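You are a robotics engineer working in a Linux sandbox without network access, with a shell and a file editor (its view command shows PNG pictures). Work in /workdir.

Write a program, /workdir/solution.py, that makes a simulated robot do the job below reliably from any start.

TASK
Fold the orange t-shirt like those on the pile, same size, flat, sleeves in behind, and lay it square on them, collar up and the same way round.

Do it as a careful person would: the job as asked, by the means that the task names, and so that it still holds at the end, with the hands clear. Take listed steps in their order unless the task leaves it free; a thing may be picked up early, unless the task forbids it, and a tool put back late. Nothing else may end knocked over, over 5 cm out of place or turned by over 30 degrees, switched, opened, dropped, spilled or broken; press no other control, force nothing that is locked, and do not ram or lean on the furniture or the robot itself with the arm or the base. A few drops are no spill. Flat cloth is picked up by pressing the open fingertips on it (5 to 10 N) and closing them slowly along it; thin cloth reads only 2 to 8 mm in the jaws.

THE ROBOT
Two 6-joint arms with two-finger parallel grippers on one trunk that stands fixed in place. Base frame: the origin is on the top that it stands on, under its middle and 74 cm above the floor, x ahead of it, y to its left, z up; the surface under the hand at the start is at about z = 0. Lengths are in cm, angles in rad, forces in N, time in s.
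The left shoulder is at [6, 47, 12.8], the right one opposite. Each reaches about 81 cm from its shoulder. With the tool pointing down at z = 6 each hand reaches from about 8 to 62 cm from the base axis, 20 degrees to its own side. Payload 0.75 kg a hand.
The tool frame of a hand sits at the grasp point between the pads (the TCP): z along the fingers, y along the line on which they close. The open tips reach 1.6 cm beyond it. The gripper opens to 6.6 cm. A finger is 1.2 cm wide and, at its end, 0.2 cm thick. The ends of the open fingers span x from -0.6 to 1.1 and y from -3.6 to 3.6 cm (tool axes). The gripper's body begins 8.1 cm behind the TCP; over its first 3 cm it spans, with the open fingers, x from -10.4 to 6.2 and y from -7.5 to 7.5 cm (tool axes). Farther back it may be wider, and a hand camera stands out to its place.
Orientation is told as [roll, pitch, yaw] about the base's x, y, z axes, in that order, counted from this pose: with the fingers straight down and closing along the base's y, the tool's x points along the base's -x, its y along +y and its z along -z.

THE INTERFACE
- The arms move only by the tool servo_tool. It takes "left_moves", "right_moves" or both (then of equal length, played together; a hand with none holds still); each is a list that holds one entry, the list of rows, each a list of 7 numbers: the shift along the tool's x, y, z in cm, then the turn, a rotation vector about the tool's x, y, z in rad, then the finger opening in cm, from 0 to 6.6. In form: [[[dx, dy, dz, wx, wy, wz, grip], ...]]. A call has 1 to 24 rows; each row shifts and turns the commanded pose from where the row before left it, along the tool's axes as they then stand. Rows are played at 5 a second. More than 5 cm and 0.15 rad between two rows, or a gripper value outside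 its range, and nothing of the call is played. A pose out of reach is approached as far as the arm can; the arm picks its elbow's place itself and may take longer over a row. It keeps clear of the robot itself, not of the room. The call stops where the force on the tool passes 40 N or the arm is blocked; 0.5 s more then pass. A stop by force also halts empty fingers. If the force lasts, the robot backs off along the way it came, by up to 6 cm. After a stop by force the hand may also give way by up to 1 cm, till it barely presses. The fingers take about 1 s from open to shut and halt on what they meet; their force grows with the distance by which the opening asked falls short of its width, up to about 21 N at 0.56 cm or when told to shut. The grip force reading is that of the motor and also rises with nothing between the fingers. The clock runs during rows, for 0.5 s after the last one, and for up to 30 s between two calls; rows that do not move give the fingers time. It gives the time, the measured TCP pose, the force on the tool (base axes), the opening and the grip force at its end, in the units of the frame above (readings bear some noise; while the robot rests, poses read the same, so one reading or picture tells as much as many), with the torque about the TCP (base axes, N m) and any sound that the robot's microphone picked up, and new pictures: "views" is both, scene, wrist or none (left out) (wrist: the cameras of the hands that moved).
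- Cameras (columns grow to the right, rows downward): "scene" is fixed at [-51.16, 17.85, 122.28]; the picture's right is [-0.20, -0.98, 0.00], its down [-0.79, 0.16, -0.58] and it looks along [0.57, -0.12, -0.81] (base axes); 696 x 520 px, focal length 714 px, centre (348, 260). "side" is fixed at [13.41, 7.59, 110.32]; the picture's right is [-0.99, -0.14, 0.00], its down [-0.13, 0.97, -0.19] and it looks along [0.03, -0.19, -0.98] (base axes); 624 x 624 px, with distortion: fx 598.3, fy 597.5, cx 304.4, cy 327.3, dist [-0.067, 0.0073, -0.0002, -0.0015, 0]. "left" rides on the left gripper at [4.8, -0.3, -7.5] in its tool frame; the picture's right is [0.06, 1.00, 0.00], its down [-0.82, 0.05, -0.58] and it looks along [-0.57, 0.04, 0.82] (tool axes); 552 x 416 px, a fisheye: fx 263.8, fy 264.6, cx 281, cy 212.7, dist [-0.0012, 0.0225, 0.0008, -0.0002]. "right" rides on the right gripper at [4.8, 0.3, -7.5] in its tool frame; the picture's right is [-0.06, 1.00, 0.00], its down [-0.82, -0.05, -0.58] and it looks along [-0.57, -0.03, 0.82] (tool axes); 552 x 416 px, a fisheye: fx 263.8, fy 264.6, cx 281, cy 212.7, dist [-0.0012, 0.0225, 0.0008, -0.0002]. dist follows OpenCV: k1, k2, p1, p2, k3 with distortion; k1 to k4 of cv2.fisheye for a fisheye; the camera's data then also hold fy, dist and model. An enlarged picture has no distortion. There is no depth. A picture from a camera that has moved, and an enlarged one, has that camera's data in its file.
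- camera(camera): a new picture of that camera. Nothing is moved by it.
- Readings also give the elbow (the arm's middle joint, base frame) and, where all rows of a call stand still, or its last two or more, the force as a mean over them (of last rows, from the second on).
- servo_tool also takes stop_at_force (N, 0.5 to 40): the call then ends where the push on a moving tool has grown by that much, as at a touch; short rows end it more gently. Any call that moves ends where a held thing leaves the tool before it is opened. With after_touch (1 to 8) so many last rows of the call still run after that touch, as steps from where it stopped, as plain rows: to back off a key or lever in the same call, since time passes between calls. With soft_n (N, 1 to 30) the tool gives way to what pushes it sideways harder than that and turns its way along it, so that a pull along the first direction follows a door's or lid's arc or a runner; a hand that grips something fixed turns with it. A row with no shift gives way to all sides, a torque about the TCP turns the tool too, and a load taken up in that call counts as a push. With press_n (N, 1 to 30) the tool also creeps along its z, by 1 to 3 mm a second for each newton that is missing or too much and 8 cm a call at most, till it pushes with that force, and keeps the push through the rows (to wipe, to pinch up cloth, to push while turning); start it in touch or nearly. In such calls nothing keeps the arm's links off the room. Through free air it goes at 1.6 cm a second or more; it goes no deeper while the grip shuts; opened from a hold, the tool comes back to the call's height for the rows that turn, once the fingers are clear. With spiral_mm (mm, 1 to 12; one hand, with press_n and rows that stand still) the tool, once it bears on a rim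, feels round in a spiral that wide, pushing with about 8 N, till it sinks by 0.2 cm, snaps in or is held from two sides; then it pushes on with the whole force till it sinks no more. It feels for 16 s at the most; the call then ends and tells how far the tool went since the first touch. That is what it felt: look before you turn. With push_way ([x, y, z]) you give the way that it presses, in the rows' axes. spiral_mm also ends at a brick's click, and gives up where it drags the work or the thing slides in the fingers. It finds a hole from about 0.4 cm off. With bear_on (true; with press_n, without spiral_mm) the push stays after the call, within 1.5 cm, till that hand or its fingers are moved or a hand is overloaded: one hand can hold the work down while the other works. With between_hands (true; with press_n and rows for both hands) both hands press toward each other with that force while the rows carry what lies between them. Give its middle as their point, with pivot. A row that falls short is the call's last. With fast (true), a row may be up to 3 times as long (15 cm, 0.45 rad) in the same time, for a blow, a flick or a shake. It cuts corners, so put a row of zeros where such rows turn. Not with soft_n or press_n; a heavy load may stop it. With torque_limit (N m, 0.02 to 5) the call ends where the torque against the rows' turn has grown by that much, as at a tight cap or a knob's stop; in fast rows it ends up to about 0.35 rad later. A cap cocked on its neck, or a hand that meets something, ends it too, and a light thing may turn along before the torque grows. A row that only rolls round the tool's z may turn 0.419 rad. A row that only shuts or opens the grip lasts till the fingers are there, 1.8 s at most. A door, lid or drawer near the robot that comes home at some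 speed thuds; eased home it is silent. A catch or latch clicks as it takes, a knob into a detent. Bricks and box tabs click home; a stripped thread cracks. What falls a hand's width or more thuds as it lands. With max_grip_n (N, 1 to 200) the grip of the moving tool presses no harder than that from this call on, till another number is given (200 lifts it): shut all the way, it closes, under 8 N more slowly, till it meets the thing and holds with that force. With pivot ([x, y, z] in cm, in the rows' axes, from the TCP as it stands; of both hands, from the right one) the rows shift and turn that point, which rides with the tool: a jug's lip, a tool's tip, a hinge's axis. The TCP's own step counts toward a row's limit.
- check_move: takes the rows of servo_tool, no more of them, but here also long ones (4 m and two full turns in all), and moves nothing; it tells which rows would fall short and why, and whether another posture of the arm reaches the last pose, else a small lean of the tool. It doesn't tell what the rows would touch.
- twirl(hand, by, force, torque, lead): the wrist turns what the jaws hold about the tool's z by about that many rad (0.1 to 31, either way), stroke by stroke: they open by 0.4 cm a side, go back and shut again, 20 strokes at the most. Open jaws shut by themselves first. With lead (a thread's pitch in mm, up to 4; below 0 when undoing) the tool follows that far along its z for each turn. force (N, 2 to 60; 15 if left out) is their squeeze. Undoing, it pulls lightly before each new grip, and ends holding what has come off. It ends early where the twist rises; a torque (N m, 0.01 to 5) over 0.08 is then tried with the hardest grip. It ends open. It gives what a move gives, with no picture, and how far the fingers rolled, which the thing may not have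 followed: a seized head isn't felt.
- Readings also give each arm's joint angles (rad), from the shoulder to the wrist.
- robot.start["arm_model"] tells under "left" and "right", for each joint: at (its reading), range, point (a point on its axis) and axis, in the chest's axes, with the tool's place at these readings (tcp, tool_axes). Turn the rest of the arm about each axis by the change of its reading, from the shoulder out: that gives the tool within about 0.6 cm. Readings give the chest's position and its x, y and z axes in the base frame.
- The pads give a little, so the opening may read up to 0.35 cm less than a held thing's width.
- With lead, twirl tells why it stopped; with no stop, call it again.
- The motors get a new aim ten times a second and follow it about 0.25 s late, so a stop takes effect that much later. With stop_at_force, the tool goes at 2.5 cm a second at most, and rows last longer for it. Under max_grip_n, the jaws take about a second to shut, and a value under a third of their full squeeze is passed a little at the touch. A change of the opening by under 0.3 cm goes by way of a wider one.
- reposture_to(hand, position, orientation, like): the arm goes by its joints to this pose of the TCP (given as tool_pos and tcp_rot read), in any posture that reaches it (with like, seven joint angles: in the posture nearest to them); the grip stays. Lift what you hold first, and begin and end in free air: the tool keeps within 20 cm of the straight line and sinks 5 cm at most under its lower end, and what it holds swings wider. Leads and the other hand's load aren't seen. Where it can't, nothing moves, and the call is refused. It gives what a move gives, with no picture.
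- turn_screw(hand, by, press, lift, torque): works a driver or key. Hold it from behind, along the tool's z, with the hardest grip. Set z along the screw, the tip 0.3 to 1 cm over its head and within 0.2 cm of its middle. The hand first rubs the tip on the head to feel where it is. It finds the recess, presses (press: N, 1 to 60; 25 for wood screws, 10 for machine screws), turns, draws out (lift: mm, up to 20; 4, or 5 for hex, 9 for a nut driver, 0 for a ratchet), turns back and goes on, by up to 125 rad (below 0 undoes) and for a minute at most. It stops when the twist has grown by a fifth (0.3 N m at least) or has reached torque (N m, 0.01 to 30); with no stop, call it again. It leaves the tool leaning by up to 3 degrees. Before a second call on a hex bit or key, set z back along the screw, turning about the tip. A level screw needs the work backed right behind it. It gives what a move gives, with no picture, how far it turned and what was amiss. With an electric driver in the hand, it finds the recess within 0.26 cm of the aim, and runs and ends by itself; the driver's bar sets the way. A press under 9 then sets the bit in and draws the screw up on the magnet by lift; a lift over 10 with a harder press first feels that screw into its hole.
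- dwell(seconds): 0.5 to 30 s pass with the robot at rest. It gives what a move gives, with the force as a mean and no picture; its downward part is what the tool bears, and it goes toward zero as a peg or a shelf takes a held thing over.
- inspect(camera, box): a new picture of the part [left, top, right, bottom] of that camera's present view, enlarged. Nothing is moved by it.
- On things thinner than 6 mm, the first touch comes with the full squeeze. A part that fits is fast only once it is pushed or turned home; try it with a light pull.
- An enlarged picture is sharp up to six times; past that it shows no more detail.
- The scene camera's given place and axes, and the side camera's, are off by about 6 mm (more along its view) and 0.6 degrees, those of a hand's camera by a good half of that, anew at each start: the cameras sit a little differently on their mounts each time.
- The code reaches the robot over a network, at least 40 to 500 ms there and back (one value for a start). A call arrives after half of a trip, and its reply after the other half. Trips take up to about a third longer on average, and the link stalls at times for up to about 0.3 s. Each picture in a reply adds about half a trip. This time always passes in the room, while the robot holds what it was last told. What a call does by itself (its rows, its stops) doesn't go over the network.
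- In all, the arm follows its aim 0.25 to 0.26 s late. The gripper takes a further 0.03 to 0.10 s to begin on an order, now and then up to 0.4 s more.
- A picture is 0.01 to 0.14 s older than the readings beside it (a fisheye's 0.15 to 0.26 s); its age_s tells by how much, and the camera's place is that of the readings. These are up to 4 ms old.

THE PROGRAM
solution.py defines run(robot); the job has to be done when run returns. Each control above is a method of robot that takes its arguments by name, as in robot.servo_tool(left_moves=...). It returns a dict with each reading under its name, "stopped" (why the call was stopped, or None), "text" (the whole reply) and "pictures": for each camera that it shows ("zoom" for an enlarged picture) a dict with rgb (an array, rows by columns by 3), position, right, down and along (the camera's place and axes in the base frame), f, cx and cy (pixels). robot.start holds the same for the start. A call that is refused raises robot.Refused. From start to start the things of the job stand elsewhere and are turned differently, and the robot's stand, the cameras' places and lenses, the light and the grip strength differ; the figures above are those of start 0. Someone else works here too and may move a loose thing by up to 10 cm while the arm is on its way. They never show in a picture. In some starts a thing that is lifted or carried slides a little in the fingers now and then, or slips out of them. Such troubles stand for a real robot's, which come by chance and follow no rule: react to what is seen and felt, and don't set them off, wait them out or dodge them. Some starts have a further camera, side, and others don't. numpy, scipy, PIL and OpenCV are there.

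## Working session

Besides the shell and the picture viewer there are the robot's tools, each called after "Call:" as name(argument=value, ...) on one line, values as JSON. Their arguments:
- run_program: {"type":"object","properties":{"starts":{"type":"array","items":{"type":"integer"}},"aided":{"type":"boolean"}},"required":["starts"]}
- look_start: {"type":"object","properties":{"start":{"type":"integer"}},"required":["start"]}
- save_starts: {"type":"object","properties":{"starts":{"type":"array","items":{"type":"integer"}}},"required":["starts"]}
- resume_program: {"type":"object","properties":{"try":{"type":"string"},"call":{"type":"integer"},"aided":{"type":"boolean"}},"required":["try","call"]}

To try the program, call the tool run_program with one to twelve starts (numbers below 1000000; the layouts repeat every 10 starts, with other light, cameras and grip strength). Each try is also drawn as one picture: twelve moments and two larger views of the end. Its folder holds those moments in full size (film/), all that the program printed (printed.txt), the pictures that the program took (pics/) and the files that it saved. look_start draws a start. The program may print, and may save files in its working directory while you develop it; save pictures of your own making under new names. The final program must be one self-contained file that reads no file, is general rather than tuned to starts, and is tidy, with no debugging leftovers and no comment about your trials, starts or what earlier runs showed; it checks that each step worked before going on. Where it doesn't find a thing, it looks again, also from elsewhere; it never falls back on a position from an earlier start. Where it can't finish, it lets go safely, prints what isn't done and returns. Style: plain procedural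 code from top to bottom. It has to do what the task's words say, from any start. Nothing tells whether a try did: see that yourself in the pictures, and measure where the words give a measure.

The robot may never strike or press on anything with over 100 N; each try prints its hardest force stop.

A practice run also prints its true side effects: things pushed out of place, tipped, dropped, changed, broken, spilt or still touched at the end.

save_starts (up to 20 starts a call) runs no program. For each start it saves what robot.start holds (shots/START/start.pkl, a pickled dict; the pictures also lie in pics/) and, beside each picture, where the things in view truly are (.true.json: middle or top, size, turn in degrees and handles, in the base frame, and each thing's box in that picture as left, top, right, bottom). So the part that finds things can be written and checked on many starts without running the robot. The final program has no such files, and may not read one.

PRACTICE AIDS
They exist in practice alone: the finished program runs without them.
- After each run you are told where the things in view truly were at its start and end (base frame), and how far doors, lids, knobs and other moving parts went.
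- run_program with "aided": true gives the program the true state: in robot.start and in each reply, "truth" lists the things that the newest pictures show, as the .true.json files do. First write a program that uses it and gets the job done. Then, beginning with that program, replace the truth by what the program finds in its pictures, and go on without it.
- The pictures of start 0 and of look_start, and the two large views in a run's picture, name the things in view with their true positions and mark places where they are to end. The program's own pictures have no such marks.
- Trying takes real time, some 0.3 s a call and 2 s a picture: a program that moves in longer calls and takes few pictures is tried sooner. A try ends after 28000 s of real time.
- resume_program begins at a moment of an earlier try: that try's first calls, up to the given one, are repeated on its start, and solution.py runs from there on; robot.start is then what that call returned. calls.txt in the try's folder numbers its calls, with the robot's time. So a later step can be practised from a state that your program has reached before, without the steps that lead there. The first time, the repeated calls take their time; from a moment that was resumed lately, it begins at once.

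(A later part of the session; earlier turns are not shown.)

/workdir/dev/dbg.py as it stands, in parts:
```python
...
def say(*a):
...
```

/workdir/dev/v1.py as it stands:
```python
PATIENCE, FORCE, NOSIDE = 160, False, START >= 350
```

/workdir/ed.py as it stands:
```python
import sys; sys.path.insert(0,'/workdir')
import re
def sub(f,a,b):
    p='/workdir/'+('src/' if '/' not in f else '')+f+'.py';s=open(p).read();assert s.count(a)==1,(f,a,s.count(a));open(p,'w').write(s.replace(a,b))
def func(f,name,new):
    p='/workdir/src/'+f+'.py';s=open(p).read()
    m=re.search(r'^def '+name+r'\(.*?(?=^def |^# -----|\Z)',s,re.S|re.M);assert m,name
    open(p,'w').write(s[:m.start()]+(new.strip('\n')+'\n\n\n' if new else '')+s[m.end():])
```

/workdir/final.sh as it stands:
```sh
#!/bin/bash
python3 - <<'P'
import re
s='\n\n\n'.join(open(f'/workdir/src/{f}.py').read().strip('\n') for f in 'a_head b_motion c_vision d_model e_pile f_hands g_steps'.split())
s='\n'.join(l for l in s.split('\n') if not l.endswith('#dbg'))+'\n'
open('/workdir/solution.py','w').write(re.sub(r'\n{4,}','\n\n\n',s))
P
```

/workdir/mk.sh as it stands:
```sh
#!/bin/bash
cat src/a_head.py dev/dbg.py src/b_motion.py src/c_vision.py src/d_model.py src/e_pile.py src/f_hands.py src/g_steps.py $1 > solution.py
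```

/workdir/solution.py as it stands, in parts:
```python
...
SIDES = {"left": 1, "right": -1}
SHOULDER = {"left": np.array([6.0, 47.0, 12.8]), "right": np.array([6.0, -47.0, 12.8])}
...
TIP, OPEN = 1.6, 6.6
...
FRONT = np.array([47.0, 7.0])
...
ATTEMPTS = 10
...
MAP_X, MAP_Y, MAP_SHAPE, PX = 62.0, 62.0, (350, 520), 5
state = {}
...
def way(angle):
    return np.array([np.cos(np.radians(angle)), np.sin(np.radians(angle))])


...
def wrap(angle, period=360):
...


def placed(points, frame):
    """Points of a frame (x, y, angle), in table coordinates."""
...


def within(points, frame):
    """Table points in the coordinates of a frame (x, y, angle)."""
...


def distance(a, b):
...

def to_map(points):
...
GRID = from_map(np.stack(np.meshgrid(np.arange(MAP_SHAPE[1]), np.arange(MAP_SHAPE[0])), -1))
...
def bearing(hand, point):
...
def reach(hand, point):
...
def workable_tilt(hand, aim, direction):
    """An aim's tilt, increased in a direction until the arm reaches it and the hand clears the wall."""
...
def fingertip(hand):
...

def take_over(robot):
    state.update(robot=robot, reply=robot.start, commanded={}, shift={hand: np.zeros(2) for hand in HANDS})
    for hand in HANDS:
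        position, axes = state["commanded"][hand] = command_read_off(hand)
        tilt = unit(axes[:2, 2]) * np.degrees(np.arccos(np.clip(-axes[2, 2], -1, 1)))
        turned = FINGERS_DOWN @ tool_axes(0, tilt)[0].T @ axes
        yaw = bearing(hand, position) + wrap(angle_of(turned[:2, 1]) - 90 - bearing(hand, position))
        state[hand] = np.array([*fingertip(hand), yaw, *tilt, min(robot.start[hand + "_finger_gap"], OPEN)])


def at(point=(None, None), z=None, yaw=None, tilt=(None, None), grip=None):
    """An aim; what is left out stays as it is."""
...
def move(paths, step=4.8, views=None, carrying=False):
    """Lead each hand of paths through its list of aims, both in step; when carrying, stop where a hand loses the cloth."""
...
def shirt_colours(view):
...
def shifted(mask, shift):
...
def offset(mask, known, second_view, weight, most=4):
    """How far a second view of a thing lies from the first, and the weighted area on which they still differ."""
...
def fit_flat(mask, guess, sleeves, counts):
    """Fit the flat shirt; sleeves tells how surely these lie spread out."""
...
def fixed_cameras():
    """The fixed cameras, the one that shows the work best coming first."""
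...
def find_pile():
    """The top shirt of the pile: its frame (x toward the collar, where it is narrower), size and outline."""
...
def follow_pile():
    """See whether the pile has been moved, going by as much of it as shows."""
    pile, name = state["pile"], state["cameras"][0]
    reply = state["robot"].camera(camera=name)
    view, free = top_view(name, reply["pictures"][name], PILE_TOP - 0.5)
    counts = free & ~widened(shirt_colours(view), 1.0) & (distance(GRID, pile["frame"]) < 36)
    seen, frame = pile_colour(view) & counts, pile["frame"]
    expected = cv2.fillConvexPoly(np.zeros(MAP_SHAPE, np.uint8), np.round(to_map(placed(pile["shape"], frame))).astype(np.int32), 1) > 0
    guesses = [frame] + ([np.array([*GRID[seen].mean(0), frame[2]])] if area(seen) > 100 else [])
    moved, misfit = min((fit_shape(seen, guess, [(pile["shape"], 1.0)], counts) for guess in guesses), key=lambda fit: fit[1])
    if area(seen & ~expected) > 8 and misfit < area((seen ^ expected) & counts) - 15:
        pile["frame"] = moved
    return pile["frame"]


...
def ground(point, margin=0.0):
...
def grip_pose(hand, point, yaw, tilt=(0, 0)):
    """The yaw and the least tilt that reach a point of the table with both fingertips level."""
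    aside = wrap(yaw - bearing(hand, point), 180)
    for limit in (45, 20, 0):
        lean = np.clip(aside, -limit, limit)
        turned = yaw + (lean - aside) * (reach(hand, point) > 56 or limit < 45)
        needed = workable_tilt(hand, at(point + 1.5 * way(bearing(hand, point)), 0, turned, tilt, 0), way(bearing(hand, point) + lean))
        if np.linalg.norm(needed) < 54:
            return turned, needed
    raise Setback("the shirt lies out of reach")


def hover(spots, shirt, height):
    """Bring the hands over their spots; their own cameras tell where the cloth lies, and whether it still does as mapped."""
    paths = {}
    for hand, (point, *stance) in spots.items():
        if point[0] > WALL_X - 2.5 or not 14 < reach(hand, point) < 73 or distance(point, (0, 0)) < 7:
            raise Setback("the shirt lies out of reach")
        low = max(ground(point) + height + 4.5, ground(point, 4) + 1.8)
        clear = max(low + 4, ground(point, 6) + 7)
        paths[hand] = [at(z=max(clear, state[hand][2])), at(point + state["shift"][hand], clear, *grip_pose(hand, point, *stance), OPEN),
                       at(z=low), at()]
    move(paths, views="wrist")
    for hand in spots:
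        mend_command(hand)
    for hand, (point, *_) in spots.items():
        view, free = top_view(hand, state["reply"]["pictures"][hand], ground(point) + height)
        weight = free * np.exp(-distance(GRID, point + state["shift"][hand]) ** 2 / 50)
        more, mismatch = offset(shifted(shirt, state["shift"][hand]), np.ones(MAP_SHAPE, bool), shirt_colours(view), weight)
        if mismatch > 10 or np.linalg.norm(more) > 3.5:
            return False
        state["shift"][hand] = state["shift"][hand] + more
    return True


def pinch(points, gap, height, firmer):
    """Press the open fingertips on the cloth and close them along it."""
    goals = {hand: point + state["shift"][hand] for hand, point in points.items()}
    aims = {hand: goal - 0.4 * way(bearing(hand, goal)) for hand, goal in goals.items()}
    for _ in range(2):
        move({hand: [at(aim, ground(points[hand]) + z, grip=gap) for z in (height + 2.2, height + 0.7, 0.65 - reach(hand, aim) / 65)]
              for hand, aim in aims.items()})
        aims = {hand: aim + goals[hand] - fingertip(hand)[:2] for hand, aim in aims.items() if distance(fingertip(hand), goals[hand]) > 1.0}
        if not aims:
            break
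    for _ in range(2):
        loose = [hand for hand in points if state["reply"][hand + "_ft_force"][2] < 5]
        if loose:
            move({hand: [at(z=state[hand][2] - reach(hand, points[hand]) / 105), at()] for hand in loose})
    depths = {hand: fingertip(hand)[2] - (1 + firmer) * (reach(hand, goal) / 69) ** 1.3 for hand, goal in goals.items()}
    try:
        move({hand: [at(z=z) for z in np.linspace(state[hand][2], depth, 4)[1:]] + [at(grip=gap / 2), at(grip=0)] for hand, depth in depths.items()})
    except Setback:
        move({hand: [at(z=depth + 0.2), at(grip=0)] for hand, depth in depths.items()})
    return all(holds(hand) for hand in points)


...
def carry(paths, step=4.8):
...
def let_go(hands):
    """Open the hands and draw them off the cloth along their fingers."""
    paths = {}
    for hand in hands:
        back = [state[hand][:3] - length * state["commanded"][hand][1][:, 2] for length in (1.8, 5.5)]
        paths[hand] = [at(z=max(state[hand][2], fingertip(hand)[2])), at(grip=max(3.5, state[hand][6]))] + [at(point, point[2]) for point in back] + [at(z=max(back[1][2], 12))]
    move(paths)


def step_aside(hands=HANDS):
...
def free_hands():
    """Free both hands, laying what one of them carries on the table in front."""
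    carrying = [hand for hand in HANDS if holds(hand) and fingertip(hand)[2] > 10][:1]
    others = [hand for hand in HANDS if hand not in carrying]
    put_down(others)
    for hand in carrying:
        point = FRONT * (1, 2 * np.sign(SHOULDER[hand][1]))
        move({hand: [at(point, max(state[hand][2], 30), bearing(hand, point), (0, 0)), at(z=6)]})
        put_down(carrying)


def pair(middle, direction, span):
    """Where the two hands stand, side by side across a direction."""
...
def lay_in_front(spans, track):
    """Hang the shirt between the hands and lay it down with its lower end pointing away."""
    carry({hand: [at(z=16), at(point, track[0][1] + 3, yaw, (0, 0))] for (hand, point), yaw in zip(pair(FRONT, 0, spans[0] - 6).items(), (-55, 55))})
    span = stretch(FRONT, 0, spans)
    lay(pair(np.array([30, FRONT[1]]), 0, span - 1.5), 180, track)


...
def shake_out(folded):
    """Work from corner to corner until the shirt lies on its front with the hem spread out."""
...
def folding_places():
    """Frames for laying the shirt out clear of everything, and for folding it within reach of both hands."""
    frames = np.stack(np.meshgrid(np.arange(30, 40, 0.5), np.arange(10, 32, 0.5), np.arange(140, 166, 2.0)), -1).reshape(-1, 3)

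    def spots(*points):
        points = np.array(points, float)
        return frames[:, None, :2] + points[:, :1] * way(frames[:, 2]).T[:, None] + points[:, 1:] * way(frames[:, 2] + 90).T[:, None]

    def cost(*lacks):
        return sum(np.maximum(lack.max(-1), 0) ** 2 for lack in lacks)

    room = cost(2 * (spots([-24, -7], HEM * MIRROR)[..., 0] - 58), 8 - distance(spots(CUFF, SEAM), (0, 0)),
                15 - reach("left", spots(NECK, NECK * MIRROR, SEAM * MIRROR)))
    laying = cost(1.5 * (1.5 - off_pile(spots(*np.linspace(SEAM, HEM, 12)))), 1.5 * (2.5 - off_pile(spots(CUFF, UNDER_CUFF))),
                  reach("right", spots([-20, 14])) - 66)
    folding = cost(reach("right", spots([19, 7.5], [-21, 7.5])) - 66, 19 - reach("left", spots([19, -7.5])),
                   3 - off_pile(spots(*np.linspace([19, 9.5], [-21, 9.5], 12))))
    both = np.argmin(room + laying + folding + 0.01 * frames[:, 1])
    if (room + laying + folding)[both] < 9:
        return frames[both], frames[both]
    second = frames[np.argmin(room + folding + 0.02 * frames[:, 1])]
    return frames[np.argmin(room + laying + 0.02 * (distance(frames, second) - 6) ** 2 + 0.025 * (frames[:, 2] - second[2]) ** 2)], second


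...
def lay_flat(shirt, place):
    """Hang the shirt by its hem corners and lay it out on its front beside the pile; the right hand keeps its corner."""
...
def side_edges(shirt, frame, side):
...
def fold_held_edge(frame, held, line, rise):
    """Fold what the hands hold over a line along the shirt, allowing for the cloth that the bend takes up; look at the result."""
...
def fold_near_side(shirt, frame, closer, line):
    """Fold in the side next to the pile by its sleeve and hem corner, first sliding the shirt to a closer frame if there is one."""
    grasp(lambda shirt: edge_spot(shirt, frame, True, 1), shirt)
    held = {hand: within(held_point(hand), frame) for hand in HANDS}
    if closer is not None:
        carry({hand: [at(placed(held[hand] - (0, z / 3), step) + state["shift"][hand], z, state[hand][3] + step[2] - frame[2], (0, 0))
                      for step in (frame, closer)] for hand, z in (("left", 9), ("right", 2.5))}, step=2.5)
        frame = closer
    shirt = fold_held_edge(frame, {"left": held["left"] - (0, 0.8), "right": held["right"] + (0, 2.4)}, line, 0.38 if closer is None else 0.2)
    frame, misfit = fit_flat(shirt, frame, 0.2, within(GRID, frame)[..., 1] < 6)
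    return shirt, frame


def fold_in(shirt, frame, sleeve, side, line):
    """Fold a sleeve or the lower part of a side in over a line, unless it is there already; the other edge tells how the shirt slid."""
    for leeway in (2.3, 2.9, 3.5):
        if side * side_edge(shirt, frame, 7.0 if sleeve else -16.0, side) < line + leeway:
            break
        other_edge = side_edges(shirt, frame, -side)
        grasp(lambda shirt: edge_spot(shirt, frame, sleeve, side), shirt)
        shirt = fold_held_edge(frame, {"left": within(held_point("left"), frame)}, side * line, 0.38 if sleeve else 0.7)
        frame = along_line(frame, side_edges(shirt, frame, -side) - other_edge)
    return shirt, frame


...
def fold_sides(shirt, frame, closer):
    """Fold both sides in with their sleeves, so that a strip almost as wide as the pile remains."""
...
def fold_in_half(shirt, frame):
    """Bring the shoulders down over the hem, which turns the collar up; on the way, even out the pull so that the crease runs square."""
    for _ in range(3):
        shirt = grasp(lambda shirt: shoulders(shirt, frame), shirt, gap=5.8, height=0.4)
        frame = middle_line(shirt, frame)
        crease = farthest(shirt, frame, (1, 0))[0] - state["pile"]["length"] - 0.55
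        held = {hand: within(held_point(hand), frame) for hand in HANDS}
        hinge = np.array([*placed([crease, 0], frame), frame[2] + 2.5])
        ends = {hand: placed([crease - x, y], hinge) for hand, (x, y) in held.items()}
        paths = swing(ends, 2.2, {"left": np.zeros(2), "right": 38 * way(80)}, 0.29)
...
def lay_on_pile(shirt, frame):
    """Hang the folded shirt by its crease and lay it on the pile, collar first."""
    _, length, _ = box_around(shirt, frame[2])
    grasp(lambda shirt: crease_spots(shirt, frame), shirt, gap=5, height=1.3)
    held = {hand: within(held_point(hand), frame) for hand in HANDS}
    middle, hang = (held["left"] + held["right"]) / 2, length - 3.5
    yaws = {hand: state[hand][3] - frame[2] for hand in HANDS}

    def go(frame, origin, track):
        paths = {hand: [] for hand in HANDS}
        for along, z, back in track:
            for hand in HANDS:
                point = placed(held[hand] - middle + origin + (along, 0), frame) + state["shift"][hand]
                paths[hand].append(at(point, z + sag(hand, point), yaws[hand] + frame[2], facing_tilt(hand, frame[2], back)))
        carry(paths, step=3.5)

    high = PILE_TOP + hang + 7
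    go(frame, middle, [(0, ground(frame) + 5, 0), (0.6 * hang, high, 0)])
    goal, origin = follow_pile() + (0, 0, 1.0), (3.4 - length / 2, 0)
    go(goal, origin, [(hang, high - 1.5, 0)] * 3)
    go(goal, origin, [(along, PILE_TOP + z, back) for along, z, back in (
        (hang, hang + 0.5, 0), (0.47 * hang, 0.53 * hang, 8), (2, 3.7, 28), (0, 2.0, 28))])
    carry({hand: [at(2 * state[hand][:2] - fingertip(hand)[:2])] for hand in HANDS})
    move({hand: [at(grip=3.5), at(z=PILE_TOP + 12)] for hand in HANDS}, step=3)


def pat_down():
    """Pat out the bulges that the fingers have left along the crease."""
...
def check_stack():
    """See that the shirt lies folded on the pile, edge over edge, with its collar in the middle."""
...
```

View /workdir/v/a.png

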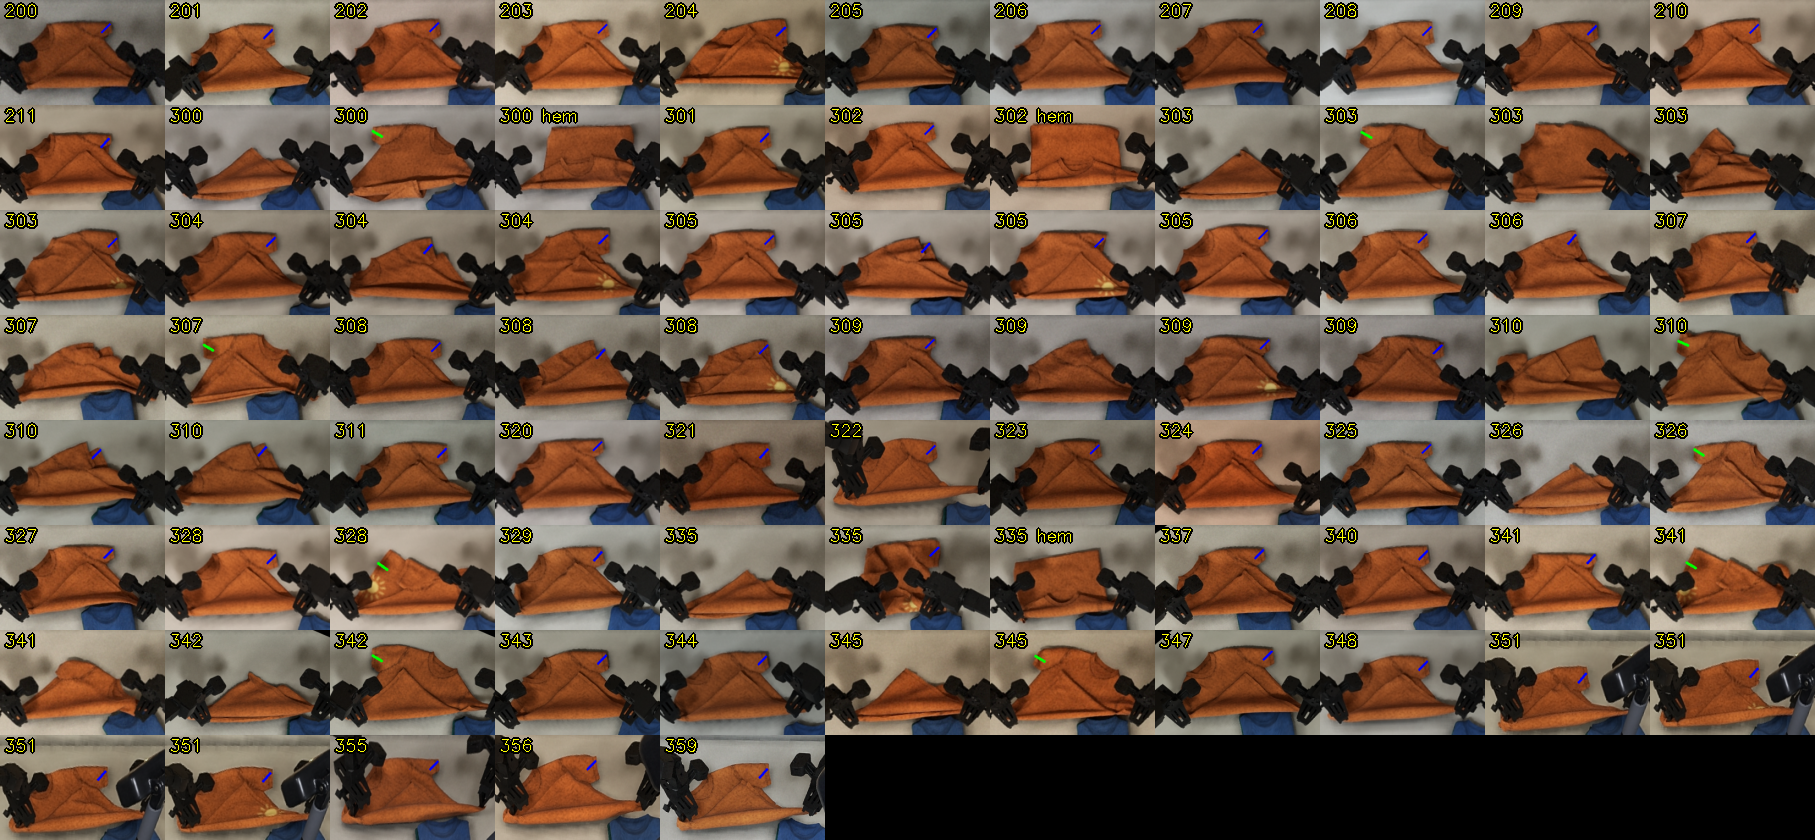

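```bash
cd /workdir; python - <<'E'
from ed import *
sub('e_pile','''    expected = cv2.fillConvexPoly(np.zeros(MAP_SHAPE, np.uint8), np.round(to_map(placed(pile["shape"], frame))).astype(np.int32), 1) > 0
''','''    corners = np.round(to_map(placed(pile["shape"], frame))).astype(np.int32)
    expected = cv2.fillConvexPoly(np.zeros(MAP_SHAPE, np.uint8), corners, 1) > 0
''')
sub('f_hands','''        needed = workable_tilt(hand, at(point + 1.5 * way(bearing(hand, point)), 0, turned, tilt, 0), way(bearing(hand, point) + lean))
''','''        needed = workable_tilt(hand, at(point + 1.5 * way(outward), 0, turned, tilt, 0), way(outward + lean))
''')
sub('f_hands','''    aside = wrap(yaw - bearing(hand, point), 180)
''','''    outward = bearing(hand, point)
    aside = wrap(yaw - outward, 180)
''')
sub('f_hands','''        more, mismatch = offset(shifted(shirt, state["shift"][hand]), np.ones(MAP_SHAPE, bool), shirt_colours(view), weight)
''','''        more, mismatch = offset(shifted(shirt, state["shift"][hand]), np.ones(MAP_SHAPE, bool), shirt_colours(view), weight)
''')
sub('f_hands','''        paths[hand] = [at(z=max(clear, state[hand][2])), at(point + state["shift"][hand], clear, *grip_pose(hand, point, *stance), OPEN),
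                       at(z=low), at()]
''','''        above = at(point + state["shift"][hand], clear, *grip_pose(hand, point, *stance), OPEN)
        paths[hand] = [at(z=max(clear, state[hand][2])), above, at(z=low), at()]
''')
sub('f_hands','''        move({hand: [at(aim, ground(points[hand]) + z, grip=gap) for z in (height + 2.2, height + 0.7, 0.65 - reach(hand, aim) / 65)]
              for hand, aim in aims.items()})
        aims = {hand: aim + goals[hand] - fingertip(hand)[:2] for hand, aim in aims.items() if distance(fingertip(hand), goals[hand]) > 1.0}
''','''        move({hand: [at(aim, ground(points[hand]) + z, grip=gap)
                     for z in (height + 2.2, height + 0.7, 0.65 - reach(hand, aim) / 65)] for hand, aim in aims.items()})
        aims = {hand: aim + goals[hand] - fingertip(hand)[:2]
                for hand, aim in aims.items() if distance(fingertip(hand), goals[hand]) > 1.0}
''')
sub('f_hands','''        move({hand: [at(z=z) for z in np.linspace(state[hand][2], depth, 4)[1:]] + [at(grip=gap / 2), at(grip=0)] for hand, depth in depths.items()})
    except Setback:
''','''        move({hand: [at(z=z) for z in np.linspace(state[hand][2], depth, 4)[1:]] + [at(grip=gap / 2), at(grip=0)]
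              for hand, depth in depths.items()})
    except Setback:
        # Fingers that bear too hard on the table close with less pressure.
''')
sub('f_hands','''        paths[hand] = [at(z=max(state[hand][2], fingertip(hand)[2])), at(grip=max(3.5, state[hand][6]))] + [at(point, point[2]) for point in back] + [at(z=max(back[1][2], 12))]
''','''        paths[hand] = [at(z=max(state[hand][2], fingertip(hand)[2])), at(grip=max(3.5, state[hand][6])),
                       *[at(point, point[2]) for point in back], at(z=max(back[1][2], 12))]
''')
sub('f_hands','FRONT * (1, 2 * np.sign(SHOULDER[hand][1]))','FRONT * (1, 2 * SIDES[hand])')
sub('g_steps','''    carry({hand: [at(z=16), at(point, track[0][1] + 3, yaw, (0, 0))] for (hand, point), yaw in zip(pair(FRONT, 0, spans[0] - 6).items(), (-55, 55))})
''','''    carry({hand: [at(z=16), at(point, track[0][1] + 3, -55 * SIDES[hand], (0, 0))]
           for hand, point in pair(FRONT, 0, spans[0] - 6).items()})
''')
sub('g_steps','''    return frames[np.argmin(room + laying + 0.02 * (distance(frames, second) - 6) ** 2 + 0.025 * (frames[:, 2] - second[2]) ** 2)], second
''','''    sliding = 0.02 * (distance(frames, second) - 6) ** 2 + 0.025 * (frames[:, 2] - second[2]) ** 2
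    return frames[np.argmin(room + laying + sliding)], second
''')
sub('g_steps','''    shirt = fold_held_edge(frame, {"left": held["left"] - (0, 0.8), "right": held["right"] + (0, 2.4)}, line, 0.38 if closer is None else 0.2)
    frame, misfit = fit_flat(shirt, frame, 0.2, within(GRID, frame)[..., 1] < 6)
    say("shifted", frame, misfit, side_edges(shirt, frame, 1))  #dbg
''','''    held = {"left": held["left"] - (0, 0.8), "right": held["right"] + (0, 2.4)}
    shirt = fold_held_edge(frame, held, line, 0.38 if closer is None else 0.2)
    frame, _ = fit_flat(shirt, frame, 0.2, within(GRID, frame)[..., 1] < 6)
    say("shifted", frame, _, side_edges(shirt, frame, 1))  #dbg
''')
sub('g_steps','''"""Fold a sleeve or the lower part of a side in over a line, unless it is there already; the other edge tells how the shirt slid."""''','''"""Fold a sleeve or the lower part of a side in, until it is over a line; the other edge tells how the shirt slid."""''')
sub('g_steps','''"""Bring the shoulders down over the hem, which turns the collar up; on the way, even out the pull so that the crease runs square."""''','''"""Bring the shoulders over the hem, which turns the collar up; on the way, even out the pull to keep the crease square."""''')
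func('g_steps','run','''
def fold_and_stack(again):
    step_aside()
    if "pile" not in state:
        state["label"] = "pile"  #dbg
        state["pile"] = find_pile()
    shirt = shake_out(again)
    follow_pile()
    first, second = folding_places()
    state["place"], state["second"] = first, second; say("places", first, second)  #dbg
    shirt, frame = lay_flat(shirt, first)
    shirt, frame = fold_sides(shirt, frame, second if (first != second).any() else None)
    shirt, frame = fold_in_half(shirt, frame)
    lay_on_pile(shirt, frame)
    step_aside()
    pat_down()
    step_aside(["right"])
    check_stack()


def run(robot):
    take_over(robot)
    state["cameras"] = fixed_cameras()
    if NOSIDE: state["cameras"] = ["scene"]  #dbg
    for attempt in range(ATTEMPTS):
        try:
            fold_and_stack(attempt > 0)
            print("The orange shirt lies folded on the pile.")
            return
        except (Setback, robot.Refused) as setback:
            print(f"Attempt {attempt + 1} ended because {setback}.")
            say("SETBACK", str(setback), traceback.format_exc()[-600:])  #dbg
        with contextlib.suppress(Setback, robot.Refused):
            free_hands()
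        if state["reply"]["clock"] > PATIENCE: break  #dbg
    print("Not done: the orange shirt does not lie neatly folded on the pile.")
''')
sub('b_motion','''def take_over(robot):
''','''def take_over(robot):
    """Begin from the hands' present poses. A hand's shift is how far its own readings lie from the table map."""
    state.clear()
''')
E
./mk.sh dev/v1.py; python3 fake.py 3; python3 fake.py 5; ./final.sh; python3 -c "
import ast;s=open('solution.py').read();ast.parse(s);print([ (i+1,len(l)) for i,l in enumerate(s.split('\n')) if len(l)>135])"; grep -n "say(\|keep(\|label\|dbg\|PATIENCE\|NOSIDE" solution.py; head -5 runs/029_start321/calls.txt; grep -i "stop" runs/029_start321/calls.txt | head; ls runs/029_start321 runs/029_start321/film; ls runs/029_start321/pics | tail -4; tail -45 solution.py
```

```text
The orange shirt lies folded on the pile.
ok 185.2 s cpu 4.183044065
The orange shirt lies folded on the pile.
ok 195.8 s cpu 3.993053198
[]
476:        pieces = ndimage.label(widened(found, 0.4) | ~known)[0]
1 1.7 s servo_tool
2 2.0 s camera
3 2.5 s camera
4 2.9 s camera
5 3.3 s camera
runs/029_start321:
calls.txt
film
film.png
log.txt
pics
printed.txt
s00_pile.pkl
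s01_start.pkl
s02_hover.pkl
s03_dragged.pkl
s04_hover.pkl
s05_diag.pkl
s06_hover.pkl
s07_rect.pkl
s08_ready.pkl
s09_more.pkl
s10_follow.pkl
s11_hover.pkl
s12_flat.pkl
s13_hover.pkl
s14_side.pkl
s15_hover.pkl
s16_side.pkl
s17_hover.pkl
s18_side.pkl
s19_zstrip.pkl
s20_hover.pkl
s21_mid.pkl
s22_over.pkl
s23_half.pkl
s24_zhalf.pkl
s25_hover.pkl
s26_hang.pkl
s27_follow.pkl
s28_hang2.pkl
s29_held_end.pkl
s30_follow.pkl
s31_end.pkl
s32_zend.pkl
solution.py

runs/029_start321/film:
00_0s.png
01_23s.png
02_40s.png
03_64s.png
04_75s.png
05_95s.png
06_108s.png
07_132s.png
08_155s.png
09_187s.png
10_206s.png
11_230s.png
128_side.json
128_side.png
129_zoom.json
129_zoom.png


def check_stack():
    """See that the shirt lies folded on the pile, edge over edge, with its collar in the middle."""
    goal, pile = follow_pile(), state["pile"]
    shirt = find_shirt(PILE_TOP + 1.5)
    frame = box_around(shirt, goal[2])[0]
    points = within(outline(shirt), goal)
    edges = np.abs([points.max(0), points.min(0)]) - [pile["length"] / 2, pile["width"] / 2]
    if not is_folded(shirt, goal[2], 2.1, 0.86) or abs(collar_middle(shirt, frame)) > 2.3:
        raise Setback("the fold came loose on the way to the pile")
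    if np.abs(edges).max() > 2.1 or abs(frame[2] - goal[2]) > 7:
        raise Setback("the shirt does not lie square on the pile")


def fold_and_stack(again):
    step_aside()
    if "pile" not in state:
        state["pile"] = find_pile()
    shirt = shake_out(again)
    follow_pile()
    first, second = folding_places()
    shirt, frame = lay_flat(shirt, first)
    shirt, frame = fold_sides(shirt, frame, second if (first != second).any() else None)
    shirt, frame = fold_in_half(shirt, frame)
    lay_on_pile(shirt, frame)
    step_aside()
    pat_down()
    step_aside(["right"])
    check_stack()


def run(robot):
    take_over(robot)
    state["cameras"] = fixed_cameras()
    for attempt in range(ATTEMPTS):
        try:
            fold_and_stack(attempt > 0)
            print("The orange shirt lies folded on the pile.")
            return
        except (Setback, robot.Refused) as setback:
            print(f"Attempt {attempt + 1} ended because {setback}.")
        with contextlib.suppress(Setback, robot.Refused):
            free_hands()
    print("Not done: the orange shirt does not lie neatly folded on the pile.")
```

```bash
cd /workdir; python - <<'E'
from ed import *
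sub('g_steps','[(hang, high - 1.5, 0)] * 3','[(hang, high - 1.5, 0)] * 6')
E
./mk.sh dev/v1.py; python3 fake.py 3; ./final.sh; cp solution.py old/final_a.py; cp -r src old/src_final_a; python3 -c "exec(open('solution.py').read()); print(run)"
```

```text
The orange shirt lies folded on the pile.
ok 185.8 s cpu 4.708946279999999
<function run at 0x7fccd25be3e0>
```

Call:
run_program(starts=[400,401,402,403,404,405,406,407,408,409])

```text
start 400: the program ran to its end; ended at 705 s after 287 calls; force stops 0; side effects: none; picture: runs/031_start400/film.png
truly, at the start (base frame, cm): orange t-shirt middle [11.1, 21.4, 2.6], its own corners (two of the hem, then the upper outer ends) [[12.9, 20.7, 0.1], [9.5, 26.5, 0.1], [7.3, 30.1, 0.5], [17.8, 14.1, 0.1]], the middle of its top edge [11.1, 32.9, 0.1], 24% lying open; wool dryer ball middle [51.4, -43.0, 3.3], turned -94.0 degrees
truly, at the end (base frame, cm): orange t-shirt middle [20.5, -10.0, 5.4], its own corners (two of the hem, then the upper outer ends) [[23.3, -3.2, 5.2], [26.9, -7.3, 5.4], [23.5, -14.3, 5.3], [20.4, -6.0, 4.6]], the middle of its top edge [31.6, -5.6, 4.3], 30% lying open; shirt basket middle [25.4, 72.0, 3.8], turned 0.0 degrees; wool dryer ball middle [51.4, -43.0, 3.3], turned -94.0 degrees; folded blue t-shirt middle [21.4, -9.1, 3.1], turned -64.0 degrees; wool dryer ball middle [50.4, 73.0, 3.3], turned -93.0 degrees; folded teal t-shirt middle [22.1, -8.6, 1.0], turned -66.0 degrees
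Attempt 1 ended because the fold came loose on the way to the pile.
The orange shirt lies folded on the pile.

start 401: the program ran to its end; ended at 1197 s after 508 calls; force stops 3, the hardest at 48 N; side effects: none; picture: runs/031_start401/film.png
truly, at the start (base frame, cm): orange t-shirt middle [11.1, 21.4, 2.6], its own corners (two of the hem, then the upper outer ends) [[12.9, 20.7, 0.1], [9.5, 26.5, 0.1], [7.3, 30.1, 0.5], [17.8, 14.1, 0.1]], the middle of its top edge [11.1, 32.9, 0.1], 24% lying open; wool dryer ball middle [51.4, -43.0, 3.3], turned -94.0 degrees; shirt basket middle [25.4, 72.0, 3.8], turned 0.0 degrees; wool dryer ball middle [50.4, 73.0, 3.3], turned -93.0 degrees; folded blue t-shirt middle [22.7, -12.1, 3.1], turned -59.0 degrees; folded teal t-shirt middle [23.3, -11.6, 1.0], turned -62.0 degrees
truly, at the end (base frame, cm): orange t-shirt middle [22.1, -12.4, 5.7], its own corners (two of the hem, then the upper outer ends) [[28.5, -7.3, 5.2], [32.0, -15.7, 4.3], [25.7, -18.9, 5.2], [17.5, -6.8, 5.5]], the middle of its top edge [31.5, -6.6, 4.3], 26% lying open; shirt basket middle [25.4, 72.0, 3.8], turned 0.0 degrees; wool dryer ball middle [51.4, -43.0, 3.3], turned -94.0 degrees; folded blue t-shirt middle [22.7, -12.6, 3.1], turned -61.0 degrees; folded teal t-shirt middle [23.4, -12.0, 1.0], turned -64.0 degrees; wool dryer ball middle [50.4, 73.0, 3.3], turned -93.0 degrees
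Attempt 1 ended because the shirt does not lie where it should.
Attempt 2 ended because stopped in row 16 (left hand): the arm was blocked; the commanded pose is now the measured one.
Attempt 3 ended because the fold came loose on the way to the pile.
The orange shirt lies folded on the pile.

start 402: the program ran to its end; ended at 276 s after 118 calls; force stops 0; side effects: none; picture: runs/031_start402/film.png
truly, at the start (base frame, cm): orange t-shirt middle [11.1, 21.4, 2.6], its own corners (two of the hem, then the upper outer ends) [[12.9, 20.7, 0.1], [9.5, 26.5, 0.1], [7.3, 30.1, 0.5], [17.8, 14.1, 0.1]], the middle of its top edge [11.1, 32.9, 0.1], 24% lying open; wool dryer ball middle [51.4, -43.0, 3.3], turned -94.0 degrees; folded blue t-shirt middle [18.6, -14.0, 3.1], turned -95.0 degrees; folded teal t-shirt middle [19.6, -14.2, 1.0], turned -98.0 degrees
truly, at the end (base frame, cm): orange t-shirt middle [17.6, -13.8, 5.7], its own corners (two of the hem, then the upper outer ends) [[26.3, -11.9, 6.3], [24.9, -18.6, 6.1], [19.2, -15.5, 4.7], [15.2, -7.9, 5.0]], the middle of its top edge [28.7, -14.8, 4.4], 26% lying open; shirt basket middle [25.4, 72.0, 3.8], turned 0.0 degrees; wool dryer ball middle [51.4, -43.0, 3.3], turned -94.0 degrees; folded blue t-shirt middle [18.6, -14.0, 3.1], turned -95.0 degrees; folded teal t-shirt middle [19.6, -14.2, 1.0], turned -98.0 degrees; wool dryer ball middle [50.4, 73.0, 3.3], turned -93.0 degrees
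The orange shirt lies folded on the pile.

start 403: the program ran to its end; ended at 534 s after 224 calls; force stops 0; side effects: none; picture: runs/031_start403/film.png
truly, at the start (base frame, cm): orange t-shirt middle [11.1, 21.4, 2.6], its own corners (two of the hem, then the upper outer ends) [[12.9, 20.7, 0.1], [9.5, 26.5, 0.1], [7.3, 30.1, 0.5], [17.7, 14.1, 0.1]], the middle of its top edge [11.0, 32.9, 0.1], 24% lying open; folded blue t-shirt middle [20.0, -15.9, 3.1], turned -109.0 degrees; folded teal t-shirt middle [20.9, -15.7, 1.0], turned -111.0 degrees
truly, at the end (base frame, cm): orange t-shirt middle [19.2, -15.5, 5.8], its own corners (two of the hem, then the upper outer ends) [[28.8, -16.2, 4.8], [21.7, -22.8, 4.3], [18.1, -21.9, 6.2], [19.9, -14.2, 4.6]], the middle of its top edge [30.5, -18.7, 4.5], 26% lying open; shirt basket middle [25.4, 72.0, 3.8], turned 0.0 degrees; wool dryer ball middle [51.4, -43.0, 3.3], turned -94.0 degrees; folded blue t-shirt middle [20.0, -16.0, 3.1], turned -109.0 degrees; folded teal t-shirt middle [20.9, -15.7, 1.0], turned -111.0 degrees; wool dryer ball middle [50.4, 73.0, 3.3], turned -93.0 degrees
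Attempt 1 ended because the fold came loose on the way to the pile.
The orange shirt lies folded on the pile.

start 404: the program ran to its end; ended at 223 s after 96 calls; force stops 0; side effects: none; picture: runs/031_start404/film.png
truly, at the start (base frame, cm): orange t-shirt middle [11.1, 21.4, 2.6], its own corners (two of the hem, then the upper outer ends) [[12.9, 20.7, 0.1], [9.5, 26.5, 0.1], [7.3, 30.1, 0.5], [17.8, 14.1, 0.1]], the middle of its top edge [11.1, 32.9, 0.1], 24% lying open; wool dryer ball middle [51.4, -43.0, 3.3], turned -94.0 degrees; shirt basket middle [25.4, 72.0, 3.8], turned 0.0 degrees; wool dryer ball middle [50.4, 73.0, 3.3], turned -93.0 degrees; folded blue t-shirt middle [16.3, -16.0, 3.1], turned -95.0 degrees; folded teal t-shirt middle [17.3, -16.2, 1.0], turned -98.0 degrees
truly, at the end (base frame, cm): orange t-shirt middle [16.1, -15.0, 5.6], its own corners (two of the hem, then the upper outer ends) [[22.9, -12.8, 6.2], [21.9, -21.7, 5.6], [18.5, -15.0, 4.6], [21.7, -9.1, 5.3]], the middle of its top edge [27.3, -16.4, 4.3], 26% lying open; shirt basket middle [25.4, 72.0, 3.8], turned 0.0 degrees; wool dryer ball middle [51.4, -43.0, 3.3], turned -94.0 degrees; folded blue t-shirt middle [16.3, -16.0, 3.1], turned -95.0 degrees; folded teal t-shirt middle [17.3, -16.2, 1.0], turned -98.0 degrees; wool dryer ball middle [50.4, 73.0, 3.3], turned -93.0 degrees
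The orange shirt lies folded on the pile.

start 405: the program ran to its end; ended at 1319 s after 509 calls; force stops 0; side effects: none; picture: runs/031_start405/film.png
truly, at the start (base frame, cm): orange t-shirt middle [11.1, 21.4, 2.6], its own corners (two of the hem, then the upper outer ends) [[12.9, 20.7, 0.1], [9.5, 26.5, 0.1], [7.3, 30.1, 0.5], [17.8, 14.1, 0.1]], the middle of its top edge [11.1, 32.9, 0.1], 24% lying open; wool dryer ball middle [51.4, -43.0, 3.3], turned -94.0 degrees
truly, at the end (base frame, cm): orange t-shirt middle [17.9, -3.9, 5.4], its own corners (two of the hem, then the upper outer ends) [[23.6, -1.9, 4.9], [26.7, -9.0, 5.3], [21.0, -8.6, 6.0], [19.8, 1.6, 5.4]], the middle of its top edge [29.4, -5.0, 4.3], 29% lying open; shirt basket middle [25.4, 72.0, 3.8], turned 0.0 degrees; wool dryer ball middle [51.4, -43.0, 3.3], turned -94.0 degrees; folded blue t-shirt middle [18.7, -3.9, 3.1], turned -87.0 degrees; folded teal t-shirt middle [20.0, -3.2, 1.0], turned -89.0 degrees
Attempt 1 ended because the fold came loose on the way to the pile.
Attempt 2 ended because the shirt does not lie square on the pile.
Attempt 3 ended because the shirt did not fold in half neatly.
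The orange shirt lies folded on the pile.

start 406: the program ran to its end; ended at 465 s after 195 calls; force stops 0; side effects: none; picture: runs/031_start406/film.png
truly, at the start (base frame, cm): orange t-shirt middle [11.1, 21.4, 2.6], its own corners (two of the hem, then the upper outer ends) [[12.9, 20.7, 0.1], [9.5, 26.5, 0.1], [7.3, 30.1, 0.5], [17.8, 14.1, 0.1]], the middle of its top edge [11.1, 32.9, 0.1], 24% lying open; wool dryer ball middle [51.4, -43.0, 3.3], turned -94.0 degrees; folded blue t-shirt middle [19.9, -13.7, 3.1], turned -85.0 degrees; shirt basket middle [25.4, 72.0, 3.8], turned 0.0 degrees; folded teal t-shirt middle [21.2, -12.9, 1.0], turned -88.0 degrees
truly, at the end (base frame, cm): orange t-shirt middle [19.4, -13.6, 5.4], its own corners (two of the hem, then the upper outer ends) [[25.2, -7.7, 5.0], [25.7, -16.2, 5.1], [22.0, -14.4, 4.6], [26.8, -7.4, 4.5]], the middle of its top edge [31.2, -15.4, 4.3], 31% lying open; shirt basket middle [25.4, 72.0, 3.8], turned 0.0 degrees; wool dryer ball middle [51.4, -43.0, 3.3], turned -94.0 degrees; folded blue t-shirt middle [19.8, -13.6, 3.1], turned -86.0 degrees; folded teal t-shirt middle [21.1, -12.9, 1.0], turned -88.0 degrees; wool dryer ball middle [50.4, 73.0, 3.3], turned -93.0 degrees
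Attempt 1 ended because the shirt did not fold in half neatly.
The orange shirt lies folded on the pile.

start 407: the program ran to its end; ended at 2288 s after 1010 calls; force stops 1, the hardest at 40 N; side effects: none; picture: runs/031_start407/film.png
truly, at the start (base frame, cm): orange t-shirt middle [11.1, 21.4, 2.6], its own corners (two of the hem, then the upper outer ends) [[12.9, 20.7, 0.1], [9.5, 26.5, 0.1], [7.3, 30.1, 0.5], [17.8, 14.1, 0.1]], the middle of its top edge [11.1, 32.9, 0.1], 24% lying open; wool dryer ball middle [51.4, -43.0, 3.3], turned -94.0 degrees; shirt basket middle [25.4, 72.0, 3.8], turned 0.0 degrees; wool dryer ball middle [50.4, 73.0, 3.3], turned -93.0 degrees
truly, at the end (base frame, cm): orange t-shirt middle [17.8, -3.1, 5.5], its own corners (two of the hem, then the upper outer ends) [[24.3, -1.8, 5.1], [23.4, -7.1, 5.7], [21.2, -3.9, 5.1], [20.5, -2.4, 4.6]], the middle of its top edge [29.2, -2.4, 4.3], 28% lying open; shirt basket middle [25.4, 72.0, 3.8], turned 0.0 degrees; wool dryer ball middle [51.4, -43.0, 3.3], turned -94.0 degrees; wool dryer ball middle [50.4, 73.0, 3.3], turned -93.0 degrees; folded blue t-shirt middle [19.2, -2.5, 3.1], turned -89.0 degrees
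Attempt 1 ended because the fold came loose on the way to the pile.
Attempt 2 ended because the cloth slipped out of the fingers.
Attempt 3 ended because the fold came loose on the way to the pile.
Attempt 4 ended because the shirt does not lie square on the pile.
Attempt 5 ended because the shirt does not lie square on the pile.
Attempt 6 ended because the fold came loose on the way to the pile.
Attempt 7 ended because the shirt does not lie square on the pile.
The orange shirt lies folded on the pile.

start 408: the program ran to its end; ended at 204 s after 96 calls; force stops 0; side effects: none; picture: runs/031_start408/film.png
truly, at the start (base frame, cm): orange t-shirt middle [11.1, 21.4, 2.6], its own corners (two of the hem, then the upper outer ends) [[12.9, 20.7, 0.1], [9.5, 26.5, 0.1], [7.3, 30.1, 0.5], [17.8, 14.1, 0.1]], the middle of its top edge [11.1, 32.9, 0.1], 24% lying open; wool dryer ball middle [51.4, -43.0, 3.3], turned -94.0 degrees; shirt basket middle [25.4, 72.0, 3.8], turned 0.0 degrees; folded blue t-shirt middle [17.0, -17.8, 3.1], turned -109.0 degrees; folded teal t-shirt middle [17.9, -17.6, 1.0], turned -111.0 degrees
truly, at the end (base frame, cm): orange t-shirt middle [16.6, -17.6, 5.6], its own corners (two of the hem, then the upper outer ends) [[25.1, -18.9, 5.5], [19.1, -25.3, 5.4], [17.9, -20.0, 6.3], [20.7, -13.9, 6.0]], the middle of its top edge [27.5, -20.8, 4.3], 28% lying open; shirt basket middle [25.4, 72.0, 3.8], turned 0.0 degrees; wool dryer ball middle [51.4, -43.0, 3.3], turned -94.0 degrees; folded blue t-shirt middle [17.0, -17.8, 3.1], turned -109.0 degrees; folded teal t-shirt middle [17.9, -17.6, 1.0], turned -111.0 degrees; wool dryer ball middle [50.4, 73.0, 3.3], turned -93.0 degrees
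The orange shirt lies folded on the pile.

start 409: the program ran to its end; ended at 230 s after 90 calls; force stops 0; side effects: none; picture: runs/031_start409/film.png
truly, at the start (base frame, cm): orange t-shirt middle [11.1, 21.4, 2.6], its own corners (two of the hem, then the upper outer ends) [[12.9, 20.7, 0.1], [9.5, 26.5, 0.1], [7.3, 30.1, 0.5], [17.8, 14.1, 0.1]], the middle of its top edge [11.1, 32.9, 0.1], 24% lying open; wool dryer ball middle [51.4, -43.0, 3.3], turned -94.0 degrees; shirt basket middle [25.4, 72.0, 3.8], turned 0.0 degrees; wool dryer ball middle [50.4, 73.0, 3.3], turned -93.0 degrees; folded blue t-shirt middle [20.3, -12.7, 3.1], turned -100.0 degrees; folded teal t-shirt middle [21.3, -12.9, 1.0], turned -103.0 degrees
truly, at the end (base frame, cm): orange t-shirt middle [19.6, -13.1, 5.7], its own corners (two of the hem, then the upper outer ends) [[27.7, -13.8, 5.5], [27.1, -19.4, 4.4], [19.0, -15.5, 5.4], [25.7, -7.2, 5.5]], the middle of its top edge [28.4, -17.0, 4.3], 25% lying open; shirt basket middle [25.4, 72.0, 3.8], turned 0.0 degrees; wool dryer ball middle [51.4, -43.0, 3.3], turned -94.0 degrees; folded blue t-shirt middle [20.3, -12.7, 3.1], turned -100.0 degrees; folded teal t-shirt middle [21.3, -12.9, 1.0], turned -103.0 degrees; wool dryer ball middle [50.4, 73.0, 3.3], turned -93.0 degrees
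The orange shirt lies folded on the pile.
```

```bash
cd /workdir; cmp solution.py old/final_a.py && echo same; wc solution.py; ls runs | tail -12; ls runs/031_start400 runs/031_start400/film; ls runs/031_start400/pics | tail -8
```

```text
same
 1125  6688 51788 solution.py
030_start356
030_start359
031_start400
031_start401
031_start402
031_start403
031_start404
031_start405
031_start406
031_start407
031_start408
031_start409
runs/031_start400:
calls.txt
film
film.png
pics
printed.txt
solution.py

runs/031_start400/film:
00_0s.png
01_28s.png
02_66s.png
03_89s.png
04_130s.png
05_162s.png
06_230s.png
07_293s.png
08_407s.png
09_506s.png
10_664s.png
11_705s.png
320_right.json
320_right.png
324_side.json
324_side.png
334_side.json
334_side.png
335_side.json
335_side.png
```

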